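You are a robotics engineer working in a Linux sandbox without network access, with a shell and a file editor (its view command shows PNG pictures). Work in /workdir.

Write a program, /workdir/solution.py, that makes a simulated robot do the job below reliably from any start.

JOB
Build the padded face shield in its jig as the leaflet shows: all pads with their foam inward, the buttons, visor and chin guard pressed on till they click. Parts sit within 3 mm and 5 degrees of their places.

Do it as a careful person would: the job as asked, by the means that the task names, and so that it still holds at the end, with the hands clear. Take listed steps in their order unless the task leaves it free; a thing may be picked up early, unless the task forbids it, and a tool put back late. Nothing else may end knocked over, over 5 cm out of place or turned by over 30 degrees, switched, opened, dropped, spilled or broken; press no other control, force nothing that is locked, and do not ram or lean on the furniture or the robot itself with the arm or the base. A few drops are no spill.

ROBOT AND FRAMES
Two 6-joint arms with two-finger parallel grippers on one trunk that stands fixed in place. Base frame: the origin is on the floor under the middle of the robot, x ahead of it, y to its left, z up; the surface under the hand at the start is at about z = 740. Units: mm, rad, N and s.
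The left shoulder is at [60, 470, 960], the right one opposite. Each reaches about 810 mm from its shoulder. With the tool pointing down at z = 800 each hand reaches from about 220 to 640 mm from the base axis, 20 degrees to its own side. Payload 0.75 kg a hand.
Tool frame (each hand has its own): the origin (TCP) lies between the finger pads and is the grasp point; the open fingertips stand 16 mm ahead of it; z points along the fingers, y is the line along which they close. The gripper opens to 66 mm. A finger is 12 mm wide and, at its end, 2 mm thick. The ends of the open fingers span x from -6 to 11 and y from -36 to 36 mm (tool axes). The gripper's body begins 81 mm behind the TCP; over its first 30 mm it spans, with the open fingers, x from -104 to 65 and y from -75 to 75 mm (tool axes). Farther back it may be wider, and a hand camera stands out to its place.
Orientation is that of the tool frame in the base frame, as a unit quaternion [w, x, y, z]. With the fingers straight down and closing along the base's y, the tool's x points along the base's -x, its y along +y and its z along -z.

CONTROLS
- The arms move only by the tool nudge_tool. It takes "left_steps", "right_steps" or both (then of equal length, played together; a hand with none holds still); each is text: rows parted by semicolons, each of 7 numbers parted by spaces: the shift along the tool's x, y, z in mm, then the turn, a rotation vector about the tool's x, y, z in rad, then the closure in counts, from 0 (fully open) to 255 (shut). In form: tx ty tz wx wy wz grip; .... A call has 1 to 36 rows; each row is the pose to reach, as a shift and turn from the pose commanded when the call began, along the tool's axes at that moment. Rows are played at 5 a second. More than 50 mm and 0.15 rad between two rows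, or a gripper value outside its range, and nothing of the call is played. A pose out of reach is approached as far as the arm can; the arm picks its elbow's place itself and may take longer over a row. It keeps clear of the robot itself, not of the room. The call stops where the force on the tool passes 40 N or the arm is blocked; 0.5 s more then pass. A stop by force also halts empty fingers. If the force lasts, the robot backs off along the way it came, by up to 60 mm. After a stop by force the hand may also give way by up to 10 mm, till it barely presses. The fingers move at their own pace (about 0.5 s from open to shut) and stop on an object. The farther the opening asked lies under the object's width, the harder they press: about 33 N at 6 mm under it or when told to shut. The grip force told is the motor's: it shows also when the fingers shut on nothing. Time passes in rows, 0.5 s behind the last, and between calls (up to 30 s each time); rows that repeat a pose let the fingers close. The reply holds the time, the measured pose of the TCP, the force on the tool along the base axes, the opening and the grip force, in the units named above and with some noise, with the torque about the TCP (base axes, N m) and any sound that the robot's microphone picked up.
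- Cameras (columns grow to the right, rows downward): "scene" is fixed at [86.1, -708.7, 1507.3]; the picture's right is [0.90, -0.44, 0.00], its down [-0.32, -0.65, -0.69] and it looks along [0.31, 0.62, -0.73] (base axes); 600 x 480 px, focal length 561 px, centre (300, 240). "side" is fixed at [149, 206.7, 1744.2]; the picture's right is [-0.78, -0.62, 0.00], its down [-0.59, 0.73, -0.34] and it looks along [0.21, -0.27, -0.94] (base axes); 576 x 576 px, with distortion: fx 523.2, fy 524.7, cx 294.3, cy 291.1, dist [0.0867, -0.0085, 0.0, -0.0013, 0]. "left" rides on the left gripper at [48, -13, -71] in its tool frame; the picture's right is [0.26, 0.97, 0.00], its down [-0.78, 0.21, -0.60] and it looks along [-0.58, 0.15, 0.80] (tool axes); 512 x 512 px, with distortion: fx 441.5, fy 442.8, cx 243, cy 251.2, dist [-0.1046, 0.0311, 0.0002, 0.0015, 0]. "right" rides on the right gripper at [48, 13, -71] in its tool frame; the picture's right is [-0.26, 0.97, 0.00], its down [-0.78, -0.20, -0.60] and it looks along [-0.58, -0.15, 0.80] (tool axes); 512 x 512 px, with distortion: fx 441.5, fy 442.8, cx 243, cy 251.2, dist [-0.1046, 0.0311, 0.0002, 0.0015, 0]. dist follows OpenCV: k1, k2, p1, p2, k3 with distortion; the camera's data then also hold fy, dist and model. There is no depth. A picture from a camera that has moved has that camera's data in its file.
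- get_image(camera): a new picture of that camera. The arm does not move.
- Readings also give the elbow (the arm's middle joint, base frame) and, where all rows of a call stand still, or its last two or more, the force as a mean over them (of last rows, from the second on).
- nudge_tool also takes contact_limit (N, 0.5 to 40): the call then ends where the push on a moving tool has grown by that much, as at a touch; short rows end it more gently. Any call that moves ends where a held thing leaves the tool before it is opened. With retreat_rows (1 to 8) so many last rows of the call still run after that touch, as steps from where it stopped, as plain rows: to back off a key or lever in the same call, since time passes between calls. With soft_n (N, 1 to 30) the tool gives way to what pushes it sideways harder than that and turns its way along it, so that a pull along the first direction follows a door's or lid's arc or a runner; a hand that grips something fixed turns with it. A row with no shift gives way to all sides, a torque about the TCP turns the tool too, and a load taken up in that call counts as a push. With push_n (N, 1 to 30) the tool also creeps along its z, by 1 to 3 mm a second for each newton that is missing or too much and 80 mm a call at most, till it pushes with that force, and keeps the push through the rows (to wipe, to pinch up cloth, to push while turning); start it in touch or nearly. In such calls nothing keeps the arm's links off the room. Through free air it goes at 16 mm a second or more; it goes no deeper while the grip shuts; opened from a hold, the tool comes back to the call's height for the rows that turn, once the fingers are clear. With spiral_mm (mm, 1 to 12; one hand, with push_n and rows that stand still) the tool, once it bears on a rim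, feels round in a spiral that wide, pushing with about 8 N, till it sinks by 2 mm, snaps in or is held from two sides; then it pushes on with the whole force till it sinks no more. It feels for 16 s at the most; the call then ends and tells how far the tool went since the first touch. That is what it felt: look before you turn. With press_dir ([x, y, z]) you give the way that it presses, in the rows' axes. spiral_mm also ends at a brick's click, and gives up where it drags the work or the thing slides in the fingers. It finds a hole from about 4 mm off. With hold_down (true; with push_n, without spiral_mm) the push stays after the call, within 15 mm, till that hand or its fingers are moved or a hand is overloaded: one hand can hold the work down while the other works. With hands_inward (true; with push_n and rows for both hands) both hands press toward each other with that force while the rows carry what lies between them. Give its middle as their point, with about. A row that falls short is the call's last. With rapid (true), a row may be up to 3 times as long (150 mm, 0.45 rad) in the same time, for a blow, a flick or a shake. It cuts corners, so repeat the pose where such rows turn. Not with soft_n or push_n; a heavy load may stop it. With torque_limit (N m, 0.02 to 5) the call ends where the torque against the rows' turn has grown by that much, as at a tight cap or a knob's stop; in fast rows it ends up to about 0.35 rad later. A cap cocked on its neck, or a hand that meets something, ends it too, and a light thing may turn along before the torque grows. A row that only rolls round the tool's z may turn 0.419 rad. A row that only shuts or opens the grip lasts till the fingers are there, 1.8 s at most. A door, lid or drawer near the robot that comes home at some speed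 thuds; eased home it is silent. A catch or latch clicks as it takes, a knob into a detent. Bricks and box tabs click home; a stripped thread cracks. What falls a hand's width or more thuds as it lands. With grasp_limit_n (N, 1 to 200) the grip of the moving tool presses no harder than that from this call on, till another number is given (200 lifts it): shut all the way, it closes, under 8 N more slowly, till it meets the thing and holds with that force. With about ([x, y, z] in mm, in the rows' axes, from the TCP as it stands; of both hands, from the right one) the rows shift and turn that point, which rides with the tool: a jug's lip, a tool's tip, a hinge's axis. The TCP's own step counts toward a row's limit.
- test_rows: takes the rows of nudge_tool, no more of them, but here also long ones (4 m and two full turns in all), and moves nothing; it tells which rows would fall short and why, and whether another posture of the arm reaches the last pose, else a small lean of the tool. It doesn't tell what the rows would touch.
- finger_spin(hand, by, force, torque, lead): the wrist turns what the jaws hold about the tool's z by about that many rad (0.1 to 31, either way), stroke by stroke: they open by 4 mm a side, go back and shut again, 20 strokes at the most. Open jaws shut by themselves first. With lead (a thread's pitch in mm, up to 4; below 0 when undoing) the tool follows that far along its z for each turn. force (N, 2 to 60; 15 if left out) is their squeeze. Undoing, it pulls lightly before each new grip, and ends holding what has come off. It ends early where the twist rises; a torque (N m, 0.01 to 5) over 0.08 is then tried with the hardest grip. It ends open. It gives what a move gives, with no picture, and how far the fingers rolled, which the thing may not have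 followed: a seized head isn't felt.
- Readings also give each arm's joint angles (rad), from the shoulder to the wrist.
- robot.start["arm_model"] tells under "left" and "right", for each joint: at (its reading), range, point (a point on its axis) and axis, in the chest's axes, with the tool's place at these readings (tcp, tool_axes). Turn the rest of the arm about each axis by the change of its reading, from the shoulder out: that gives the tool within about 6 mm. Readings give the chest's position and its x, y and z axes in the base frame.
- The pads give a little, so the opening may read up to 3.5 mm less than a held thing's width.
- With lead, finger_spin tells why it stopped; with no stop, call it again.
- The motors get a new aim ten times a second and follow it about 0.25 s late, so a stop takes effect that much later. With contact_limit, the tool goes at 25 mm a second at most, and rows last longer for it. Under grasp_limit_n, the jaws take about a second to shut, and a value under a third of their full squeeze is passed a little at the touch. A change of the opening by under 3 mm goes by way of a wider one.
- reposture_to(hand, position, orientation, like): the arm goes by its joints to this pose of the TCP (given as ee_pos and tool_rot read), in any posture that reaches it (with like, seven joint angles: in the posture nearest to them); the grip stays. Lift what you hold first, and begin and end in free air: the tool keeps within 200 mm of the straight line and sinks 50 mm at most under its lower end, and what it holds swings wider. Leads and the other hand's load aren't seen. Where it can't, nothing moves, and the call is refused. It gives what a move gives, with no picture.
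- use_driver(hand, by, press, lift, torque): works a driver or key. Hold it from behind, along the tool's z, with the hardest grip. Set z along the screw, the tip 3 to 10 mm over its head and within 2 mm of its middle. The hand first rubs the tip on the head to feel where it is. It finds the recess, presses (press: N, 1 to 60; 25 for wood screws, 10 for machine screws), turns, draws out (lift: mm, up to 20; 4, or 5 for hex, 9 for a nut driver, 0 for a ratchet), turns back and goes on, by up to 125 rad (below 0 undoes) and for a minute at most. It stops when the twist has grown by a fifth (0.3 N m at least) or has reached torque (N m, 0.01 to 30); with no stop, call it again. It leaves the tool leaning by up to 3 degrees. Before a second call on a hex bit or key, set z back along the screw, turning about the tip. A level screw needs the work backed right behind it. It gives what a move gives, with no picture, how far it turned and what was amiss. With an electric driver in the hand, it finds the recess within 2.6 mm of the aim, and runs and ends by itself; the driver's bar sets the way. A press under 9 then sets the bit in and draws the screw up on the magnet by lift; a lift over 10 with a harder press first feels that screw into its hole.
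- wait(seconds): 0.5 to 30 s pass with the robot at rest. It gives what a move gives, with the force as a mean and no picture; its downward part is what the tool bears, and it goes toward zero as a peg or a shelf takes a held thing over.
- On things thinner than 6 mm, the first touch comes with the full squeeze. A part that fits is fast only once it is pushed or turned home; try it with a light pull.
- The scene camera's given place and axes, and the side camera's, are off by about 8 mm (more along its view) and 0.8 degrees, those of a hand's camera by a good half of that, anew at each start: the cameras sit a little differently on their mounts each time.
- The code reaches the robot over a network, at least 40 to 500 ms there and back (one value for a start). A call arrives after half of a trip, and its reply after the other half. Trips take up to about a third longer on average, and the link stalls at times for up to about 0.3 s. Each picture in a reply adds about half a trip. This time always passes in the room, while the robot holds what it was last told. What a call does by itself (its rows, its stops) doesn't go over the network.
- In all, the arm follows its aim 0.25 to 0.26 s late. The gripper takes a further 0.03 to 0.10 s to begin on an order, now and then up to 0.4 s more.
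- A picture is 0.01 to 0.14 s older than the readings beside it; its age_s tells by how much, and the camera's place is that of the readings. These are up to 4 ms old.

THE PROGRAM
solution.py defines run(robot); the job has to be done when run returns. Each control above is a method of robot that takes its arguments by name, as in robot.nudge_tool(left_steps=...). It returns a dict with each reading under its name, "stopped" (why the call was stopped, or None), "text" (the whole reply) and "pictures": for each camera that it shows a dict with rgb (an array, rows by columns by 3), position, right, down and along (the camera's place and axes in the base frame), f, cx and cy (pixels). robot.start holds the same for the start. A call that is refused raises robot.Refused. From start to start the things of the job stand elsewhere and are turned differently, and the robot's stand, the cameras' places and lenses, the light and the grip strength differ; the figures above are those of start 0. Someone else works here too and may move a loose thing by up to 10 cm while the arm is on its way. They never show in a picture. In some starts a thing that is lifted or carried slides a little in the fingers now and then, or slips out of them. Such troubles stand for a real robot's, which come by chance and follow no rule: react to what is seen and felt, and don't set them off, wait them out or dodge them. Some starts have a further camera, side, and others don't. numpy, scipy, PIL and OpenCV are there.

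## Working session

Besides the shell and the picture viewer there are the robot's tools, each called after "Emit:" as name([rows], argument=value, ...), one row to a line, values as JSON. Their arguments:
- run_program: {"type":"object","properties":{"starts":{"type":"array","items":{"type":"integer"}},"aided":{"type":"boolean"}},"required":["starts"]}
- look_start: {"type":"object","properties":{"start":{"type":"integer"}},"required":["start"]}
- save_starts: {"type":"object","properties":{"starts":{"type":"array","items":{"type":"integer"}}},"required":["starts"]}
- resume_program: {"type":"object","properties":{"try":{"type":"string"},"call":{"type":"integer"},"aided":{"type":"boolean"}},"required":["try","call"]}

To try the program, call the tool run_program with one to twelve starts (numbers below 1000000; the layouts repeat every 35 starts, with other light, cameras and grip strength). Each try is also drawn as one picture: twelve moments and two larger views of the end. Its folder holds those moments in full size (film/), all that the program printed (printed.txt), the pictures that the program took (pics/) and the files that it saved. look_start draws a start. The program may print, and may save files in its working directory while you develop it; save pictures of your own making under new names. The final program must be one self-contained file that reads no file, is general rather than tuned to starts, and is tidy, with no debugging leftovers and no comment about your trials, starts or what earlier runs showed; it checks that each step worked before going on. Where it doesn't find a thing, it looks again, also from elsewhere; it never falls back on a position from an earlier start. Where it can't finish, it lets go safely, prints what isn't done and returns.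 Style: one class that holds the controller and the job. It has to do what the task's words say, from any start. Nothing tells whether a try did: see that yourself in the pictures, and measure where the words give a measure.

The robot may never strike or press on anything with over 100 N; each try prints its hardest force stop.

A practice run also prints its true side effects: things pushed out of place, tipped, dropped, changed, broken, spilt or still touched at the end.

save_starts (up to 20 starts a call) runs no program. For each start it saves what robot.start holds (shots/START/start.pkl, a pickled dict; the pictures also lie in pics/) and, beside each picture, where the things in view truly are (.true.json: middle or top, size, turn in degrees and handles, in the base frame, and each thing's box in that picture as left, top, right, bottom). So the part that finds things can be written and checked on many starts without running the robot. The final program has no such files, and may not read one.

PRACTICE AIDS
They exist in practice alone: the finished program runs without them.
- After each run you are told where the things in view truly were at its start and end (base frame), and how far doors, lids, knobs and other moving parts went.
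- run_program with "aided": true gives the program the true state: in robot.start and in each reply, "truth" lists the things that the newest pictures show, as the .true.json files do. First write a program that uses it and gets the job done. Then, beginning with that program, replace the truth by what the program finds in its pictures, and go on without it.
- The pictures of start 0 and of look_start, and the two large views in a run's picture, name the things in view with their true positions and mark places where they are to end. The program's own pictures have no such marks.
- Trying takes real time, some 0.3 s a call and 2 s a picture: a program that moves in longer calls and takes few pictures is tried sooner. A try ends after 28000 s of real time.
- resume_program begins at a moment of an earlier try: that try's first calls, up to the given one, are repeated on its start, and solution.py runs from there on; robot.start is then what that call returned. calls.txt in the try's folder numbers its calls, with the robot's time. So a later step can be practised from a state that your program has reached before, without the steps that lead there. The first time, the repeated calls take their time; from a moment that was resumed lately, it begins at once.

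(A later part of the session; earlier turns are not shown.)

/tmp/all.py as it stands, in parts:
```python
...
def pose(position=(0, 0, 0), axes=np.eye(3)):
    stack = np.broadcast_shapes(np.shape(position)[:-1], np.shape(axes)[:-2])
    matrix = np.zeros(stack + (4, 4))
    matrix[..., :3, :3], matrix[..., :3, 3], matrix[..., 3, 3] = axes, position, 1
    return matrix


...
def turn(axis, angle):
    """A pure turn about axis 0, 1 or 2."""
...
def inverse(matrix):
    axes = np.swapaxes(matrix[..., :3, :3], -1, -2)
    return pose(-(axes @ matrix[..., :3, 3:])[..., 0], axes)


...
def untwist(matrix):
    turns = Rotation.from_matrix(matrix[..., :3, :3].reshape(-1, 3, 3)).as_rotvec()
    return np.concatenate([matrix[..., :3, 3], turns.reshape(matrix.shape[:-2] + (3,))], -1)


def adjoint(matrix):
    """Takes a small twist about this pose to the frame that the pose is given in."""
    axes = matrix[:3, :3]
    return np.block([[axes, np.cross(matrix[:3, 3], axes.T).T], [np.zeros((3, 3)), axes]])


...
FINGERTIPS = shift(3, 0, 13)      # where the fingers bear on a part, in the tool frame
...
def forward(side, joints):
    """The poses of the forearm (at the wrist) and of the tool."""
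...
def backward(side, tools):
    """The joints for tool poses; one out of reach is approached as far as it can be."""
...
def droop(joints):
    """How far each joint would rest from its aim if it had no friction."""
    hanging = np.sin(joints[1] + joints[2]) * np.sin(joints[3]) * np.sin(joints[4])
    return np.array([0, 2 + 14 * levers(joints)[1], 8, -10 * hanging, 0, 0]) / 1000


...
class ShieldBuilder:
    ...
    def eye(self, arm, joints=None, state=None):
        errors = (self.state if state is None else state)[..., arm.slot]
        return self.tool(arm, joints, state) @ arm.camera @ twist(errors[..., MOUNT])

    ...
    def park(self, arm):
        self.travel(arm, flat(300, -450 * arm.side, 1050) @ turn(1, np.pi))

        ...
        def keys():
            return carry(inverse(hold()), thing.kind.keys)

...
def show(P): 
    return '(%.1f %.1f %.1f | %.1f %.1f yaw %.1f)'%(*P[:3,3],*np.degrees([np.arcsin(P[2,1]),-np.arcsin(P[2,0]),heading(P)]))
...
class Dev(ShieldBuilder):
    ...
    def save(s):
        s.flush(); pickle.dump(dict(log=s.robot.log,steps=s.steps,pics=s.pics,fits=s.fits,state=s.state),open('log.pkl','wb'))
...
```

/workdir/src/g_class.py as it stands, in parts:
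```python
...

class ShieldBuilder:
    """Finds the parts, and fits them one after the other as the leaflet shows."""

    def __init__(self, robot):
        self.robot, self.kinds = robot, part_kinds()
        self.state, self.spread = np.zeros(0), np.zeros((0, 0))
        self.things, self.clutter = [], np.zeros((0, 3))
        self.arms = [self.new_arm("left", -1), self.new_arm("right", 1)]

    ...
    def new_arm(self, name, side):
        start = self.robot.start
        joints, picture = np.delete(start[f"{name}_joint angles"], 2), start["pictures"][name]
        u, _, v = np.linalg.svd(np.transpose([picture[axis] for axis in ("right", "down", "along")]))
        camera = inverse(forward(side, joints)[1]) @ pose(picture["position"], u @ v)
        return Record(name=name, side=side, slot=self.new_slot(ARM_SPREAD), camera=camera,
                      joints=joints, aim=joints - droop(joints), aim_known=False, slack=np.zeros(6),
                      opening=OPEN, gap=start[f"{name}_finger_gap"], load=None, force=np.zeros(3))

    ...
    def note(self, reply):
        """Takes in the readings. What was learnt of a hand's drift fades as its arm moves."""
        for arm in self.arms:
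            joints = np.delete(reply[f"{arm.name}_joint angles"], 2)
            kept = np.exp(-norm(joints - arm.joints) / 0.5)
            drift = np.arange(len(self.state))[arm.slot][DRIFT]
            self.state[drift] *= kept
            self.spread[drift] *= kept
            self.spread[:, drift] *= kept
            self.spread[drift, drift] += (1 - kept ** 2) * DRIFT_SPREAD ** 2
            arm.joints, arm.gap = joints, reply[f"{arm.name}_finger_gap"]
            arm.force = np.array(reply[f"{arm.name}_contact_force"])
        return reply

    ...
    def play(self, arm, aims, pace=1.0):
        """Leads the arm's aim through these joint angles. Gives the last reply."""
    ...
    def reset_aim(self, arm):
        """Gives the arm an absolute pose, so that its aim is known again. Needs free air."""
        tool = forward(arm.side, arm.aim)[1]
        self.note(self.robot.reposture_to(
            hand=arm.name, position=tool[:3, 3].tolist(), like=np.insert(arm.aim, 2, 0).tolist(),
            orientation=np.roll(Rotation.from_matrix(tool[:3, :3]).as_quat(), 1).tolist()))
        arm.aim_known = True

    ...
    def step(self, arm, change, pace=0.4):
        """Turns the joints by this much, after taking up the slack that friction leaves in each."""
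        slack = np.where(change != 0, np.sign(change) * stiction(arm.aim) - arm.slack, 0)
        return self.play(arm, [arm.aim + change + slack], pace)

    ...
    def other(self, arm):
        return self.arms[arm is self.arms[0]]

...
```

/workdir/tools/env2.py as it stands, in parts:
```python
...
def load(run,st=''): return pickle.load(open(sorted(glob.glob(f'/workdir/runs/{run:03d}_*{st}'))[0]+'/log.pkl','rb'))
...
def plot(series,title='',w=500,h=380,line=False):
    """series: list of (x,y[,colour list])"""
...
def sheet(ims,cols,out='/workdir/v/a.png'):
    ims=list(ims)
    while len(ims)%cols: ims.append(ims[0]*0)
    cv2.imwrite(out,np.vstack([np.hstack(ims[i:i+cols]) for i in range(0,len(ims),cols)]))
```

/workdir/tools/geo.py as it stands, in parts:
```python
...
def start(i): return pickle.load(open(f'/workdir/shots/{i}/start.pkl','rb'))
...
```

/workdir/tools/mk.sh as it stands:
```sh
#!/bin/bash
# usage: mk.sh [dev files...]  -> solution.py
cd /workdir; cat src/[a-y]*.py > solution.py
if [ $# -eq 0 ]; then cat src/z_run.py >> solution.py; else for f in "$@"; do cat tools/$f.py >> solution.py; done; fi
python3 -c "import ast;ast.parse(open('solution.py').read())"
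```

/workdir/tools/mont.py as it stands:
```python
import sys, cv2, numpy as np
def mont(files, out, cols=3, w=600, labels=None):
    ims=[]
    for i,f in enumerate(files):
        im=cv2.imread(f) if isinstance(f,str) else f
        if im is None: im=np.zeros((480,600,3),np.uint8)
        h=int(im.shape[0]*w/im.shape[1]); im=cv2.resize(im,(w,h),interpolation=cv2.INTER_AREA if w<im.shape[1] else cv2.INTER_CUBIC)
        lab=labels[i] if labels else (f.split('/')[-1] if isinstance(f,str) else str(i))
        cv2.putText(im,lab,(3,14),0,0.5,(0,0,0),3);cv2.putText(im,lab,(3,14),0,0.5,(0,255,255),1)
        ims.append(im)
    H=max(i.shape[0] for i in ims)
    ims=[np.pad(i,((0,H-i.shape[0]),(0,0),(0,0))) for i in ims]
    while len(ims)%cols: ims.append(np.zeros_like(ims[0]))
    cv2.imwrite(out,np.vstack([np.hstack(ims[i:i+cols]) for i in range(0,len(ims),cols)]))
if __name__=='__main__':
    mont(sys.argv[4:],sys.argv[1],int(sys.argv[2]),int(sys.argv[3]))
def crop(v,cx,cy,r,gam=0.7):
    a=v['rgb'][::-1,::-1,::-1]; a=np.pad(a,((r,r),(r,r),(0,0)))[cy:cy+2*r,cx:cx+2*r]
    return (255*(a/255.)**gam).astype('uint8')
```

View /workdir/v/a.png

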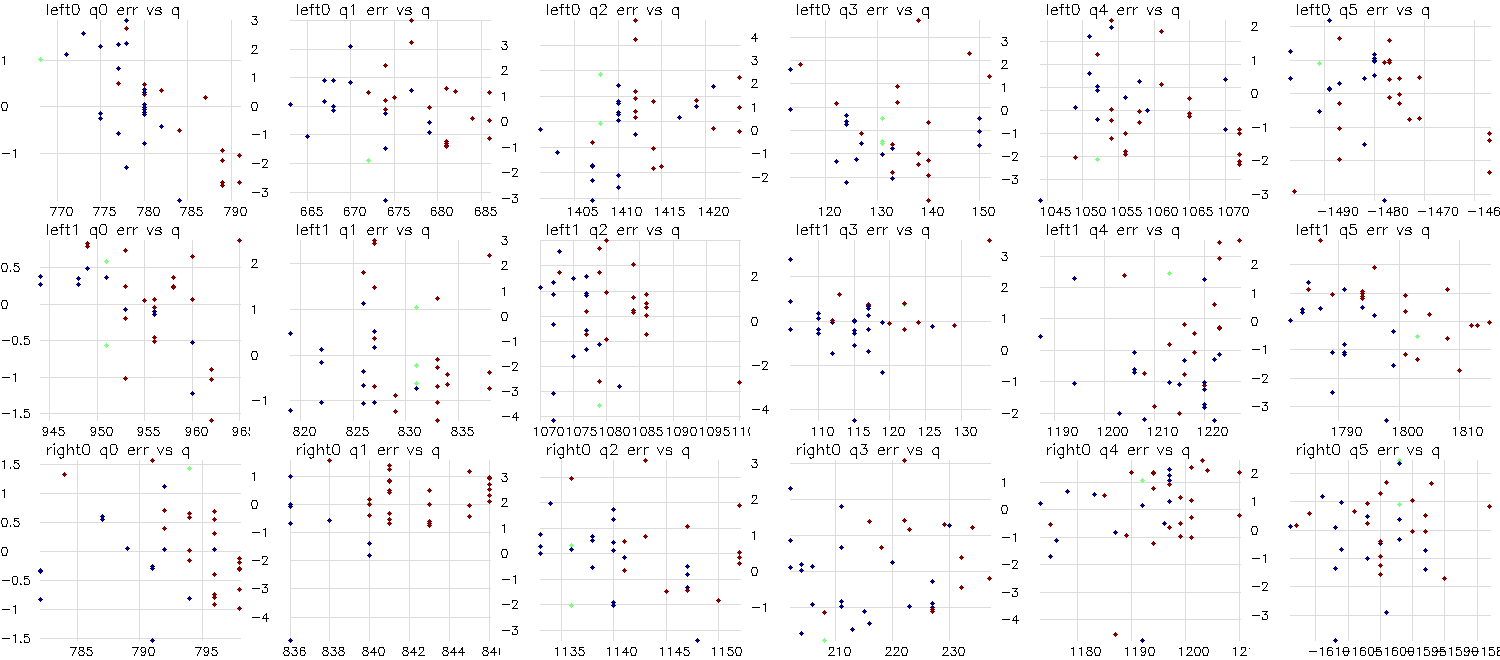

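```bash
cd /workdir; cat > /tmp/f.py <<'E'
exec(open('/workdir/tools/env2.py').read())
import geo
L=load(18); R=pickle.load(open('runs/018_start2/R.pkl','rb'))
class R0:
    Refused=Exception
    def __init__(s,i): s.start=geo.start(i)
b=Dev(R0(2))
print(L['log'][20][2].keys(), L['log'][21][2], L['pics'][5]['pic'])
for A in b.arms:
    D=[]
    for p in L['pics']:
        if p['hand']!=A.name: continue
        q=p['joints'][A is b.arms[1]]; C=forward(A.side,q)[1]@A.camera; pic=p['pic']
        u,_,v=np.linalg.svd(np.transpose([pic[a] for a in ('right','down','along')])); C2=pose(pic['position'],u@v)
        D.append((backward(A.side,C2@inverse(A.camera))-q)*1000)
    D=np.array(D); print(A.name,D.std(0)); print(D[3:15].T.round(1))
E
python3 /tmp/f.py
```

```text
dict_keys(['stopped', 'text', 'taken', 'truth']) {'stopped': None, 'text': "time_s: 20.8\nleft_ee_pos: [398.4, 105.9, 813.7]\nleft_tool_rot: [0.026, 0.885, 0.462, -0.054]\nleft_contact_force: [3.9, -4.4, -4.8]\nleft_torque: [0.19, 0.22, -0.07]\nleft_finger_gap: 66.1\nleft_grip_force: 0.0\nleft_joint angles: [0.775, 0.663, 0.0, 1.421, 0.138, 1.044, -1.475]\nleft_elbow: [226.2, 308.1, 1159.9]\nright_ee_pos: [297.4, -451.1, 1050.5]\nright_tool_rot: [0.001, -0.001, 1.0, 0.0]\nright_contact_force: [6.1, 0.8, 2.2]\nright_torque: [0.04, 0.19, -0.02]\nright_finger_gap: 66.1\nright_grip_force: 0.1\nright_joint angles: [0.08, -0.4, 0.0, 2.002, 0.0, 1.539, 0.079]\nright_elbow: [-2.0, -475.1, 1258.9]\nleft joints allow a turn about the tool's z of: [1.571, -4.538]\nchest position: [-0.0, 0.0, 960.0]\nchest axes: [[1.0, 0.0, 0.0], [0.0, 1.0, 0.0], [0.0, 0.0, 1.0]]", 'time_s': 20.8, 'left_ee_pos': [398.4, 105.9, 813.7], 'left_tool_rot': [0.026, 0.885, 0.462, -0.054], 'left_contact_force': [3.9, -4.4, -4.8], 'left_torque': [0.19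, 0.22, -0.07], 'left_finger_gap': 66.1, 'left_grip_force': 0.0, 'left_joint angles': [0.775, 0.663, 0.0, 1.421, 0.138, 1.044, -1.475], 'left_elbow': [226.2, 308.1, 1159.9], 'right_ee_pos': [297.4, -451.1, 1050.5], 'right_tool_rot': [0.001, -0.001, 1.0, 0.0], 'right_contact_force': [6.1, 0.8, 2.2], 'right_torque': [0.04, 0.19, -0.02], 'right_finger_gap': 66.1, 'right_grip_force': 0.1, 'right_joint angles': [0.08, -0.4, 0.0, 2.002, 0.0, 1.539, 0.079], 'right_elbow': [-2.0, -475.1, 1258.9], "left joints allow a turn about the tool's z of": [1.571, -4.538], 'chest position': [-0.0, 0.0, 960.0], 'chest axes': [[1.0, 0.0, 0.0], [0.0, 1.0, 0.0], [0.0, 0.0, 1.0]], 'truth': [{'name': 'shield frame', 'centre': [361.0, 318.0, 753.0], 'size': [191.0, 179.0, 27.0], 'yaw': -173.0, 'tilt': 0, 'foot_top_z': [740.0, 767.0]}, {'name': 'back strap', 'centre': [602.0, 263.0, 747.0], 'size': [159.0, 47.0, 15.0], 'yaw': -157.0, 'tilt': 0, 'foot_top_z': [740.0, 755.0]}, {'name': 'wide pad', 'centre': [393.0, -267.0, 749.0], 'size': [36.0, 18.0, 18.0], 'yaw': 103.0, 'tilt': 0, 'foot_top_z': [740.0, 757.0]}, {'name': 'wide pad', 'centre': [546.0, -312.0, 749.0], 'size': [36.0, 18.0, 18.0], 'yaw': -154.0, 'tilt': 0, 'foot_top_z': [740.0, 757.0]}, {'name': 'wide pad', 'centre': [434.0, -364.0, 749.0], 'size': [36.0, 18.0, 18.0], 'yaw': 175.0, 'tilt': 0, 'foot_top_z': [740.0, 757.0]}, {'name': 'wide pad', 'centre': [320.0, -200.0, 749.0], 'size': [36.0, 18.0, 18.0], 'yaw': 105.0, 'tilt': 0, 'foot_top_z': [740.0, 757.0]}, {'name': 'temple pad', 'centre': [416.0, -134.0, 749.0], 'size': [24.0, 18.0, 18.0], 'yaw': -134.0, 'tilt': 0, 'foot_top_z': [740.0, 757.0]}, {'name': 'temple pad', 'centre': [352.0, -360.0, 749.0], 'size': [24.0, 18.0, 18.0], 'yaw': 53.0, 'tilt': 0, 'foot_top_z': [740.0, 757.0]},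 {'name': 'strap button', 'centre': [250.0, -16.0, 746.0], 'size': [17.0, 17.0, 13.0], 'yaw': 155.0, 'tilt': 0, 'foot_top_z': [740.0, 753.0]}, {'name': 'strap button', 'centre': [466.0, -140.0, 746.0], 'size': [17.0, 17.0, 13.0], 'yaw': 55.0, 'tilt': 0, 'foot_top_z': [740.0, 753.0]}, {'name': 'shield visor', 'centre': [668.0, -247.0, 820.0], 'size': [182.0, 64.0, 160.0], 'yaw': -83.0, 'tilt': 0, 'foot_top_z': [740.0, 900.0], 'handles': [[699.0, -243.0, 885.0]]}, {'name': 'chin guard', 'centre': [630.0, -50.0, 747.0], 'size': [134.0, 31.0, 15.0], 'yaw': -117.0, 'tilt': 0, 'foot_top_z': [740.0, 755.0]}, {'name': 'ear saver bundle', 'centre': [320.0, -580.0, 750.0], 'size': [120.0, 24.0, 21.0], 'yaw': -86.0, 'tilt': 0, 'foot_top_z': [740.0, 761.0]}, {'name': 'clip packet', 'centre': [410.0, -530.0, 751.0], 'size': [56.0, 40.0, 22.0], 'yaw': -95.0, 'tilt': 0, 'foot_top_z': [740.0, 762.0]}, {'name': 'pad packet', 'centre': [510.0, -590.0, 751.0], 'size': [80.0, 48.0, 22.0], 'yaw': -95.0, 'tilt': 0, 'foot_top_z': [740.0, 762.0]}, {'name': 'leaflet', 'centre': [805.0, 133.0, 873.0], 'size': [420.0, 193.0, 265.0], 'yaw': -88.0, 'tilt': 0, 'foot_top_z': [740.0, 1005.0]}]} {'position': array([418.9, 158.5, 878.5]), 'right': array([ 0.93, -0.37, -0.05]), 'down': array([-0.24, -0.69,  0.68]), 'along': array([-0.28, -0.62, -0.73]), 'f': 441.5, 'cx': 243.0, 'cy': 251.2, 'fy': 442.8, 'dist': array([-0.1 ,  0.03,  0.  ,  0.  ,  0.  ]), 'model': 'radial', 'age_s': 0.051}
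left [0.96 3.05 6.26 1.23 3.26 1.54]
[[-0.2 -2.1 -2.4 -3.7 -3.  -1.3 -2.7 -1.7 -2.8 -1.8 -1.9 -1.8]
 [-5.4 -6.2 -5.4 -4.8 -5.4 -6.4 -4.3 -4.9 -4.7 -5.4 -6.3 -4.8]
 [10.2 11.4  9.3  8.1 10.3  9.4  8.8  9.   8.5 10.6 10.   8. ]
 [ 0.6  0.2  1.6 -0.7  0.7  0.   0.6  0.1 -0.1 -1.4  0.7  0.5]
 [-3.6 -3.8 -4.9 -2.1 -2.9 -2.5 -5.3 -4.2 -1.7 -4.  -2.7 -3.8]
 [-3.  -2.5 -4.3 -2.6 -3.9 -1.9 -2.9 -3.8 -3.  -3.7 -3.2 -3.7]]
right [0.78 1.31 1.72 1.   1.89 1.3 ]
[[ 1.1  1.6  1.1  3.2  2.2  2.   1.9  2.8  1.7  2.   1.3  2.4]
 [-1.6  0.5 -0.6 -0.4 -1.6 -1.5 -1.2 -1.2 -0.8  0.3 -0.9 -1.6]
 [ 0.2  1.2  1.9  1.1  4.1  3.9  4.8  2.7 -1.5  0.6  2.5  1. ]
 [-2.5 -3.  -1.  -1.5 -1.9 -1.7 -2.1 -1.8 -1.4 -1.8 -2.6 -2. ]
 [-1.7 -1.1 -1.5 -1.4 -4.8 -3.9 -2.3 -3.3 -0.5 -1.7 -3.5 -2.7]
 [ 2.5  0.3  2.4  1.6 -2.1  1.7  1.2  1.6  0.8  2.3  0.5  2.1]]
```

```bash
cd /workdir; cat > /tmp/f.py <<'E'
exec(open('/workdir/tools/env2.py').read())
import geo
L=load(18); R=pickle.load(open('runs/018_start2/R.pkl','rb'))
print({k:v for k,v in L['log'][20][2].items() if k!='truth'})
pics={tuple(p['joints'][p['hand']=='right'])+(p['n'],):p for p in L['pics']}
P=L['pics']; idx=[i for i in range(len(P))]
# align
seq=[];i=0
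for r in R:
    while not (P[i]['hand']==r['arm'] and (P[i]['joints'][r['arm']=='right']==r['q']).all() and L['log'][P[i]['n']-2][0]=='nudge_tool'): i+=1
    r['pic']=P[i]['pic']; r['rep']=L['log'][P[i]['n']-2][2]; i+=1
class R0:
    Refused=Exception
    def __init__(s,i): s.start=geo.start(i)
b=Dev(R0(2))
for arm,k in (('left',0),('left',1),('right',0)):
    S=[r for r in R if r['arm']==arm and r['k']==k]; A=b.arms[arm=='right']
    tipc=inverse(A.camera)@FINGERTIPS
    def cam(pic):
        u,_,v=np.linalg.svd(np.transpose([pic[a] for a in ('right','down','along')])); return pose(pic['position'],u@v)
    true=np.array([r['jig']@inverse(r['seen'])@tipc for r in S])[:,:3,3]
    fk=np.array([forward(A.side,r['q'])[1]@FINGERTIPS for r in S])[:,:3,3]
    rep=np.array([cam(r['pic'])@tipc for r in S])[:,:3,3]
    ee=np.array([pose(r['rep'][arm+'_ee_pos'],Rotation.from_quat(np.roll(r['rep'][arm+'_tool_rot'],-1)).as_matrix())@FINGERTIPS for r in S])[:,:3,3]
    aim=np.array([forward(A.side,r['aim'])[1]@FINGERTIPS for r in S])[:,:3,3]
    print(arm,k,'true-fk',(true-fk).std(0),'true-rep',(true-rep).std(0),'true-ee',(true-ee).std(0),'ee-fk',(ee-fk).std(0),'ee-rep',(ee-rep).std(0))
    print('   fit sd',np.mean([np.sqrt(np.diag(adjoint(inverse(r['seen']@np.eye(4))@np.eye(4))@np.zeros((6,6))+np.linalg.inv(r['told']))) for r in S],0)*[1,1,1,1000,1000,1000])
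E
python3 /tmp/f.py
```

```text
{'stopped': None, 'text': 'taken', 'taken': ''}
left 0 true-fk [0.4  0.33 0.36] true-rep [0.16 0.14 0.13] true-ee [0.25 0.3  0.24] ee-fk [0.27 0.28 0.36] ee-rep [0.24 0.29 0.24]
   fit sd [0.05 0.08 0.22 0.61 1.77 0.43]
left 1 true-fk [0.33 0.37 0.48] true-rep [0.14 0.13 0.18] true-ee [0.25 0.23 0.32] ee-fk [0.3  0.29 0.38] ee-rep [0.26 0.23 0.26]
   fit sd [0.04 0.07 0.15 1.08 0.81 0.57]
right 0 true-fk [0.47 0.43 0.62] true-rep [0.16 0.16 0.19] true-ee [0.4  0.36 0.52] ee-fk [0.3  0.24 0.35] ee-rep [0.39 0.36 0.5 ]
   fit sd [0.06 0.11 0.22 0.58 1.53 0.46]
```

```bash
cd /workdir; python3 - <<'E'
s=open('src/g_class.py').read()
s=s.replace('''            joints = np.delete(reply[f"{arm.name}_joint angles"], 2)
''','''            joints = backward(arm.side, read_tool(reply, arm.name))
''')
s=s.replace('''        joints, picture = np.delete(start[f"{name}_joint angles"], 2), start["pictures"][name]
''','''        joints, picture = backward(side, read_tool(start, name)), start["pictures"][name]
''')
s=s.replace('''class ShieldBuilder:''','''def read_tool(reply, hand):
    axes = Rotation.from_quat(np.roll(reply[f"{hand}_tool_rot"], -1)).as_matrix()
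    return pose(reply[f"{hand}_ee_pos"], axes)


class ShieldBuilder:''')
open('src/g_class.py','w').write(s)
E
cat > /tmp/f.py <<'E'
exec(open('/workdir/tools/env2.py').read())
L=load(16)
for hand,side in (('left',-1),('right',1)):
    M=[];D=[];Q=[]
    for p in L['pics']:
        if p['hand']!=hand: continue
        o=L['log'][p['n']-2][2]
        if 'time_s' not in o: continue
        pic=p['pic']; u,_,v=np.linalg.svd(np.transpose([pic[a] for a in ('right','down','along')])); T=read_tool(o,hand)
        M.append(inverse(T)@pose(pic['position'],u@v)); q=np.delete(o[hand+'_joint angles'],2); D.append(backward(side,T)-q); Q.append(T)
    M=np.array(M); d=untwist(inverse(M[0])@M); print(hand,d.std(0)*[1,1,1,1e3,1e3,1e3],M[:,:3,3].mean(0),np.mean(D,0)*1e3,np.std(D,0)*1e3)
    for i in range(0,len(M),5): print(d[i]*[1,1,1,1e3,1e3,1e3],show(Q[i]))
E
python3 /tmp/f.py
cat > tools/x7.py <<'E'
def run(robot):
    b=Dev(robot); R=[]; b.verbose=0; rng=np.random.default_rng(3)
    try:
        for a in b.arms: b.reset_aim(a)
        for A in b.arms:
            b.park(b.other(A))
            for q0 in ([0.83,0.75,1.2,0.2,1.1,0.3],[0.83,0.95,0.65,-0.3,1.0,1.3]):
                q0=np.array(q0); b.play(A,[q0])
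                for i in range(50):
                    ch=(rng.random(6)<0.5)*(rng.normal(0,1,6)*[.003,.003,.004,.006,.006,.006]-0.5*(A.joints-q0)); a0=A.aim; q=[A.joints]
                    b.step(A,ch); q.append(A.joints)
                    for k in range(2): b.note(b.robot.wait(seconds=0.5)); q.append(A.joints)
                    R.append(dict(arm=A.name,change=ch,a0=a0,aim=A.aim,q=np.array(q)))
    finally: b.save(); pickle.dump(R,open('R.pkl','wb'))
E
tools/mk.sh dev x7
```

```text
left [0.64 0.56 0.5  1.41 1.61 1.59] [ 48.17 -12.66 -70.47] [ 0.02 -2.35  2.59 -0.15 -0.5   0.68] [0.74 1.   1.93 1.38 1.7  1.46]
[0. 0. 0. 0. 0. 0.] (314.3 92.2 916.3 | -0.1 -0.3 yaw 145.3)
[-0.55 -0.52 -1.72 -0.24 -1.79 -0.21] (419.5 281.8 800.4 | -0.3 16.4 yaw 52.2)
[ 0.37  0.36 -0.98  4.83 -3.73 -0.71] (515.8 81.1 770.1 | 0.0 19.4 yaw 135.1)
[-1.12 -0.22 -1.17 -1.21 -1.23 -0.86] (590.8 279.7 799.4 | 1.9 0.4 yaw 22.8)
[ 0.05 -0.28 -1.29  0.54 -1.54  1.73] (356.5 24.8 776.6 | -5.6 0.4 yaw 89.7)
[ 0.02 -0.53 -1.51 -0.11 -0.92  1.4 ] (249.3 -21.5 806.4 | -1.0 -0.5 yaw 95.1)
[-0.18  0.53 -0.25  0.46  0.02  0.78] (395.3 105.3 786.6 | -0.3 -1.3 yaw -150.5)
[-0.96  0.27 -1.35 -2.61  1.56  1.92] (254.2 -93.0 826.5 | 0.6 -20.7 yaw -28.7)
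[-0.87  0.65 -0.59 -1.45  0.02  1.33] (526.2 46.1 774.0 | 2.2 -20.2 yaw -90.7)
[ 0.47  0.28 -1.07  0.71 -0.13  2.48] (287.0 -29.9 804.1 | -1.0 -0.8 yaw 150.3)
[-0.69 -0.34 -1.13 -1.67 -2.12  1.94] (460.7 97.1 770.9 | -0.3 0.6 yaw -0.3)
right [0.4  0.37 0.42 1.27 1.21 1.22] [ 47.8   12.94 -71.38] [-0.02 -2.45  2.82  0.3  -0.82  0.82] [0.76 1.23 2.07 1.68 1.97 1.91]
[0. 0. 0. 0. 0. 0.] (314.5 -34.2 916.0 | -0.2 -0.2 yaw -145.4)
[-0.42  0.18 -0.35 -2.   -3.71  1.44] (466.1 -141.7 799.6 | 1.2 1.6 yaw -4.3)
[ 0.32 -0.02 -0.26 -1.47 -3.35  1.97] (392.5 -44.5 785.6 | 2.7 -0.1 yaw -59.4)
[ 0.28  0.27 -1.06 -0.03 -1.83  3.6 ] (395.7 -266.0 799.7 | 3.0 0.6 yaw -77.7)
[-0.12 -0.04 -0.25 -1.55 -3.95  1.41] (439.8 -356.8 802.7 | -2.0 43.9 yaw 85.9)
[ 0.68  0.24 -0.19 -1.97 -4.12  2.16] (512.3 63.8 766.7 | -0.5 39.9 yaw -135.0)
[ 0.16 -0.36 -1.34 -2.1  -4.22  0.89] (322.1 -205.5 803.9 | -2.8 22.0 yaw 105.6)
[ 0.33 -0.4  -0.29 -1.95 -1.94  1.5 ] (518.6 -20.6 772.5 | -0.4 19.9 yaw -134.1)
[ 1.23 -0.07 -0.79  1.51 -3.5   1.7 ] (548.5 -313.6 798.8 | 2.0 -10.1 yaw -153.6)
[-0.33 -0.87 -0.71 -1.88 -3.32  3.69] (362.5 22.3 773.0 | -1.8 -6.8 yaw 90.3)
[ 0.42 -0.16 -0.69  0.98 -3.36  2.05] (418.5 -136.2 798.3 | 1.8 -3.1 yaw -133.0)
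[ 0.46  0.07 -0.99 -2.   -1.48  5.34] (358.2 -356.9 800.7 | 2.2 -16.0 yaw -126.0)
[-0.17 -0.01 -0.68 -1.43 -2.87  3.48] (463.2 -43.7 768.8 | 1.3 -12.7 yaw 0.1)
[ 0.72 -0.03 -0.02 -0.63 -3.49  1.08] (672.1 -323.8 932.7 | 1.1 35.1 yaw -133.6)
[ 0.74 -0.35 -0.38 -1.65 -4.37 -0.64] (523.0 -54.2 908.2 | -0.9 32.9 yaw -140.3)
[ 0.74 -0.43 -0.85  1.18 -4.68  0.84] (621.5 -88.6 800.0 | 1.1 39.8 yaw -138.2)
[ 0.15 -0.35 -0.22  1.61 -2.52  0.79] (533.0 -28.1 882.2 | 0.0 32.5 yaw -107.8)
```

Emit:
run_program(starts=[2,5], aided=true)

```text
start 2: the program ran to its end; ended at 698 s after 608 calls; force stops 0; side effects: none; picture: runs/019_start2/film.png
truly, at the start (base frame, mm): shield frame middle [361.0, 318.0, 753.0], turned -173.0 degrees; back strap middle [602.0, 263.0, 747.0], turned -157.0 degrees; wide pad middle [393.0, -267.0, 749.0], turned 103.0 degrees; wide pad middle [546.0, -312.0, 749.0], turned -154.0 degrees; wide pad middle [434.0, -364.0, 749.0], turned 175.0 degrees; wide pad middle [320.0, -200.0, 749.0], turned 105.0 degrees; temple pad middle [416.0, -134.0, 749.0], turned -134.0 degrees; temple pad middle [352.0, -360.0, 749.0], turned 53.0 degrees; strap button middle [250.0, -16.0, 746.0], turned 155.0 degrees; strap button middle [466.0, -140.0, 746.0], turned 55.0 degrees; shield visor middle [668.0, -247.0, 820.0], turned -83.0 degrees; chin guard middle [630.0, -50.0, 747.0], turned -117.0 degrees; clip packet middle [410.0, -530.0, 751.0], turned -95.0 degrees; ear saver bundle middle [320.0, -580.0, 750.0], turned -86.0 degrees; pad packet middle [510.0, -590.0, 751.0], turned -95.0 degrees
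truly, at the end (base frame, mm): shield frame middle [361.0, 318.0, 753.0], turned -173.0 degrees; back strap middle [602.0, 263.0, 747.0], turned -157.0 degrees; wide pad middle [393.0, -267.0, 749.0], turned 103.0 degrees; wide pad middle [546.0, -312.0, 749.0], turned -154.0 degrees; wide pad middle [434.0, -364.0, 749.0], turned 175.0 degrees; wide pad middle [320.0, -200.0, 749.0], turned 105.0 degrees; temple pad middle [416.0, -134.0, 749.0], turned -134.0 degrees; temple pad middle [352.0, -360.0, 749.0], turned 53.0 degrees; strap button middle [250.0, -16.0, 746.0], turned 155.0 degrees; strap button middle [466.0, -140.0, 746.0], turned 55.0 degrees; shield visor middle [668.0, -247.0, 820.0], turned -83.0 degrees; chin guard middle [630.0, -50.0, 747.0], turned -117.0 degrees; leaflet middle [805.0, 133.0, 873.0], turned -88.0 degrees

start 5: the program ran to its end; ended at 736 s after 608 calls; force stops 0; side effects: none; picture: runs/019_start5/film.png
truly, at the start (base frame, mm): shield frame middle [476.0, 227.0, 753.0], turned 89.0 degrees; back strap middle [685.0, 202.0, 747.0], turned -121.0 degrees; wide pad middle [326.0, -94.0, 749.0], turned 118.0 degrees; wide pad middle [450.0, -529.0, 749.0], turned 132.0 degrees; wide pad middle [480.0, -309.0, 749.0], turned 132.0 degrees; wide pad middle [386.0, -477.0, 749.0], turned -39.0 degrees; temple pad middle [411.0, -278.0, 749.0], turned 119.0 degrees; temple pad middle [691.0, -173.0, 749.0], turned 124.0 degrees; strap button middle [530.0, -263.0, 746.0], turned 37.0 degrees; strap button middle [484.0, 97.0, 746.0], turned 60.0 degrees; shield visor middle [629.0, -328.0, 820.0], turned -96.0 degrees; chin guard middle [437.0, -398.0, 747.0], turned 15.0 degrees
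truly, at the end (base frame, mm): shield frame middle [476.0, 227.0, 753.0], turned 89.0 degrees; back strap middle [685.0, 202.0, 747.0], turned -121.0 degrees; wide pad middle [326.0, -94.0, 749.0], turned 118.0 degrees; wide pad middle [450.0, -529.0, 749.0], turned 132.0 degrees; wide pad middle [480.0, -309.0, 749.0], turned 132.0 degrees; wide pad middle [386.0, -477.0, 749.0], turned -39.0 degrees; temple pad middle [411.0, -278.0, 749.0], turned 119.0 degrees; temple pad middle [691.0, -173.0, 749.0], turned 124.0 degrees; strap button middle [530.0, -263.0, 746.0], turned 37.0 degrees; strap button middle [484.0, 97.0, 746.0], turned 60.0 degrees; shield visor middle [629.0, -328.0, 820.0], turned -96.0 degrees; chin guard middle [437.0, -398.0, 747.0], turned 15.0 degrees; leaflet middle [851.0, -181.0, 873.0], turned -94.0 degrees
```

```bash
cd /workdir; cat > /tmp/f.py <<'E'
exec(open('/workdir/tools/env2.py').read())
ims=[]
for st in (2,5):
  R=pickle.load(open(f'runs/019_start{st}/R.pkl','rb'))
  for hand,side in (('left',-1),('right',1)):
    S=[r for r in R if r['arm']==hand]; q=np.array([r['q'] for r in S]); tip=(forward(side,q)[1]@FINGERTIPS)[...,:3,3]
    print(st,hand,'reply->w1',(tip[:,2]-tip[:,1]).std(0),'w1->w2',(tip[:,3]-tip[:,2]).std(0),'q',((q[:,2]-q[:,1])*1e3).std(0),((q[:,3]-q[:,2])*1e3).std(0))
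    ch=np.array([r['change'] for r in S]); want=(forward(side,q[:,0]+ch)[1]@FINGERTIPS)[:,:3,3]
    print('    miss at reply',(tip[:,1]-want).std(0),'after',(tip[:,3]-want).std(0))
    da=np.array([r['aim']-r['a0'] for r in S]); aim=np.array([r['aim'] for r in S])
    if hand=='left':
      for j in range(6): ims.append(plot([((aim-q[:,0]+np.array([droop(x) for x in q[:,0]]))[:,j]*1e3,(q[:,3]-q[:,0])[:,j]*1e3,np.sign(da[:,j]))],f'{st} q{j} dq vs u',250,250))
      for j in range(6): ims.append(plot([((q[:,1]-q[:,0])[:,j]*1e3,(q[:,3]-q[:,1])[:,j]*1e3,np.sign(da[:,j]))],f'{st} q{j} late vs first',250,250))
sheet(ims,6)
E
rm -f v/a.png; python3 /tmp/f.py
```

```text
2 left reply->w1 [0.28 0.33 0.69] w1->w2 [0.14 0.14 0.33] q [0.42 1.56 2.81 1.22 2.59 1.17] [0.32 1.25 2.4  0.87 2.09 0.89]
    miss at reply [0.9  0.97 3.36] after [0.97 1.07 3.86]
2 right reply->w1 [0.29 0.38 0.72] w1->w2 [0.12 0.13 0.46] q [0.64 1.73 2.88 1.63 2.57 1.66] [0.28 0.95 2.07 0.88 1.99 1.07]
    miss at reply [0.85 0.99 2.67] after [0.87 1.02 3.27]
5 left reply->w1 [0.24 0.36 0.68] w1->w2 [0.17 0.19 0.38] q [0.71 1.33 2.35 1.57 2.21 1.93] [0.33 1.21 2.29 1.07 1.87 1.  ]
    miss at reply [0.89 0.98 2.79] after [0.94 1.07 3.37]
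5 right reply->w1 [0.28 0.28 0.79] w1->w2 [0.17 0.18 0.53] q [0.45 1.58 2.81 1.26 2.53 1.55] [0.39 1.38 2.34 0.98 1.95 1.  ]
    miss at reply [0.82 0.91 3.24] after [0.84 0.95 3.88]
```

View /workdir/v/a.png

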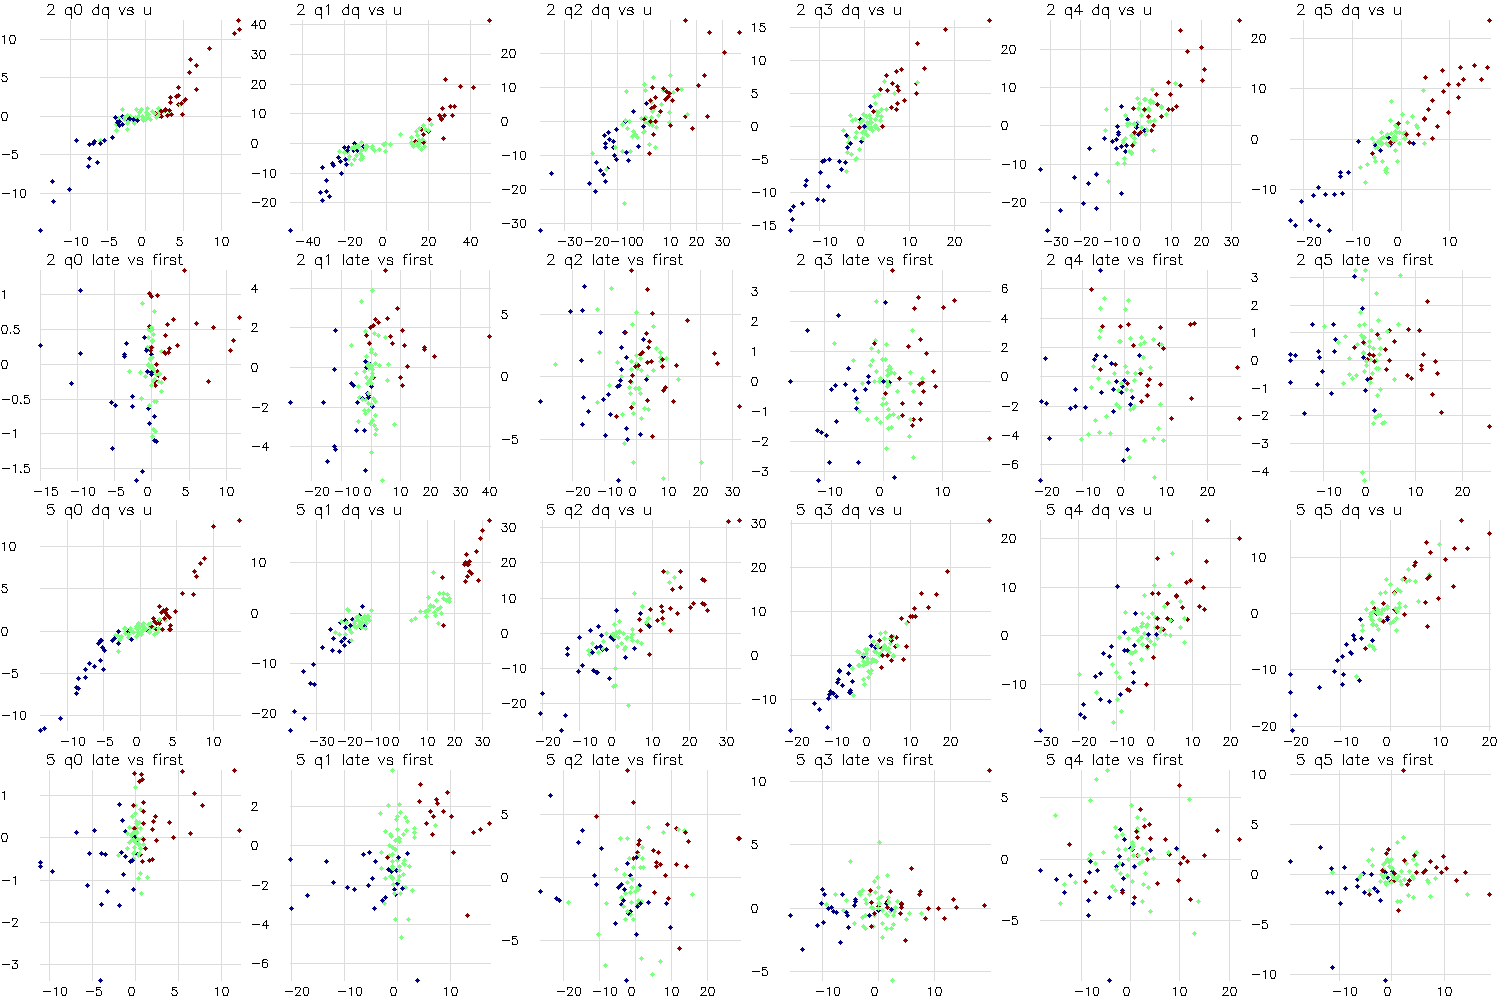

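```bash
cd /workdir; cat > tools/x8.py <<'E'
def run(robot):
    b=Dev(robot); R=[]
    try:
        L=b.arms[0]; b.reset_aim(L); b.park(b.arms[1])
        q0=np.array([0.83,0.8,1.1,0.3,1.1,0.3]); b.play(L,[q0]); b.play(L,[q0-[0,0.014,0,0,0,0]]); b.note(b.robot.wait(seconds=5))
        def raw(aims,tag,**kw):
            T=forward(L.side,np.vstack([L.aim]+list(aims)))[1]
            rows=";".join(" ".join(f"{v:.6f}" for v in row)+" 0" for row in untwist(inverse(T[0])@T[1:]))
            o=b.note(b.robot.nudge_tool(left_steps=rows,**kw)); L.aim=aims[-1]; R.append((tag,L.aim,L.joints,o['time_s'],np.delete(o['left_joint angles'],2)))
        shapes={'one':[1],'ramp':np.arange(1,13)/12,'rep':[1,1,1,1],'tail':[.5,.75,.875,.94,.97,.99,1,1]}
        for j,st in ((5,20),(0,5),(0,1.5)):
            for name,f in shapes.items():
                for i in range(20): raw([L.aim+np.eye(6)[j]*st/1000*x*(1 if i<10 else -1) for x in f],'j%d_%g_%s'%(j,st,name))
    finally: b.save(); pickle.dump(R,open('R.pkl','wb'))
E
tools/mk.sh dev x8
```

```text
(no output)
```

Emit:
run_program(starts=[2], aided=true)

```text
start 2: the program ran to its end; ended at 482 s after 245 calls; force stops 0; side effects: none; picture: runs/020_start2/film.png
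truly, at the start (base frame, mm): shield frame middle [361.0, 318.0, 753.0], turned -173.0 degrees; back strap middle [602.0, 263.0, 747.0], turned -157.0 degrees; wide pad middle [393.0, -267.0, 749.0], turned 103.0 degrees; wide pad middle [546.0, -312.0, 749.0], turned -154.0 degrees; wide pad middle [434.0, -364.0, 749.0], turned 175.0 degrees; wide pad middle [320.0, -200.0, 749.0], turned 105.0 degrees; temple pad middle [416.0, -134.0, 749.0], turned -134.0 degrees; temple pad middle [352.0, -360.0, 749.0], turned 53.0 degrees; strap button middle [250.0, -16.0, 746.0], turned 155.0 degrees; strap button middle [466.0, -140.0, 746.0], turned 55.0 degrees; shield visor middle [668.0, -247.0, 820.0], turned -83.0 degrees; chin guard middle [630.0, -50.0, 747.0], turned -117.0 degrees; clip packet middle [410.0, -530.0, 751.0], turned -95.0 degrees; ear saver bundle middle [320.0, -580.0, 750.0], turned -86.0 degrees; pad packet middle [510.0, -590.0, 751.0], turned -95.0 degrees
truly, at the end (base frame, mm): shield frame middle [361.0, 318.0, 753.0], turned -173.0 degrees; back strap middle [602.0, 263.0, 747.0], turned -157.0 degrees; wide pad middle [393.0, -267.0, 749.0], turned 103.0 degrees; wide pad middle [546.0, -312.0, 749.0], turned -154.0 degrees; wide pad middle [434.0, -364.0, 749.0], turned 175.0 degrees; wide pad middle [320.0, -200.0, 749.0], turned 105.0 degrees; temple pad middle [416.0, -134.0, 749.0], turned -134.0 degrees; temple pad middle [352.0, -360.0, 749.0], turned 53.0 degrees; strap button middle [250.0, -16.0, 746.0], turned 155.0 degrees; strap button middle [466.0, -140.0, 746.0], turned 55.0 degrees; shield visor middle [668.0, -247.0, 820.0], turned -83.0 degrees; chin guard middle [630.0, -50.0, 747.0], turned -117.0 degrees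; ear saver bundle middle [320.0, -580.0, 750.0], turned -86.0 degrees; clip packet middle [410.0, -530.0, 751.0], turned -95.0 degrees; elastic roll middle [410.0, -630.0, 750.0], turned -90.0 degrees; pad packet middle [510.0, -590.0, 751.0], turned -95.0 degrees
```

```bash
cd /workdir; cat > /tmp/f.py <<'E'
exec(open('/workdir/tools/env2.py').read())
R=pickle.load(open('runs/020_start2/R.pkl','rb')); ims=[]
for tag in dict.fromkeys(r[0] for r in R):
    S=[r for r in R if r[0]==tag]; aim=np.array([r[1] for r in S]); q=np.array([r[2] for r in S]); qq=np.array([r[4] for r in S])
    d=(forward(-1,q)[1]@FINGERTIPS)[:,:3,3]-(forward(-1,aim)[1]@FINGERTIPS)[:,:3,3]; d=d@turn(2,-0.83)[:3,:3]
    dd=np.diff(d,axis=0)[[2,3,4,5,6,7,8,12,13,14,15,16,17,18]]
    print(tag,'diff sd',dd.std(0),'joints',np.diff(qq-aim,axis=0).std(0)*1e3)
    ims.append(plot([(np.arange(20),d[:,k]-d[:,k].mean()) for k in range(3)],tag,375,250,line=True))
sheet(ims,4)
E
rm -f v/a.png; python3 /tmp/f.py
```

```text
j5_20_one diff sd [0.44 0.19 0.39] joints [0.45 0.45 1.02 1.73 3.14 4.95]
j5_20_ramp diff sd [0.25 0.28 0.64] joints [0.   0.79 2.52 0.51 3.1  3.77]
j5_20_rep diff sd [0.29 0.06 0.36] joints [0.   0.   1.67 0.22 1.7  4.63]
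j5_20_tail diff sd [0.44 0.32 0.69] joints [0.   0.   2.51 1.62 4.02 4.03]
j0_5_one diff sd [0.44 0.49 0.33] joints [1.54 0.   1.31 0.49 1.52 1.55]
j0_5_ramp diff sd [0.37 0.6  0.83] joints [1.78 0.55 2.7  1.34 3.4  2.49]
j0_5_rep diff sd [0.35 0.78 0.31] joints [1.74 0.65 1.07 1.32 1.84 0.95]
j0_5_tail diff sd [0.31 0.47 0.98] joints [1.9  0.79 3.02 1.81 4.67 2.84]
j0_1.5_one diff sd [0.18 0.58 0.08] joints [1.22 0.65 0.92 0.   0.79 1.84]
j0_1.5_ramp diff sd [0.25 0.41 0.29] joints [1.13 0.   1.56 0.22 2.04 2.18]
j0_1.5_rep diff sd [0.24 0.58 0.64] joints [1.31 0.   2.35 0.45 2.94 1.97]
j0_1.5_tail diff sd [0.14 0.53 0.14] joints [1.38 0.   0.69 0.   0.87 2.16]
```

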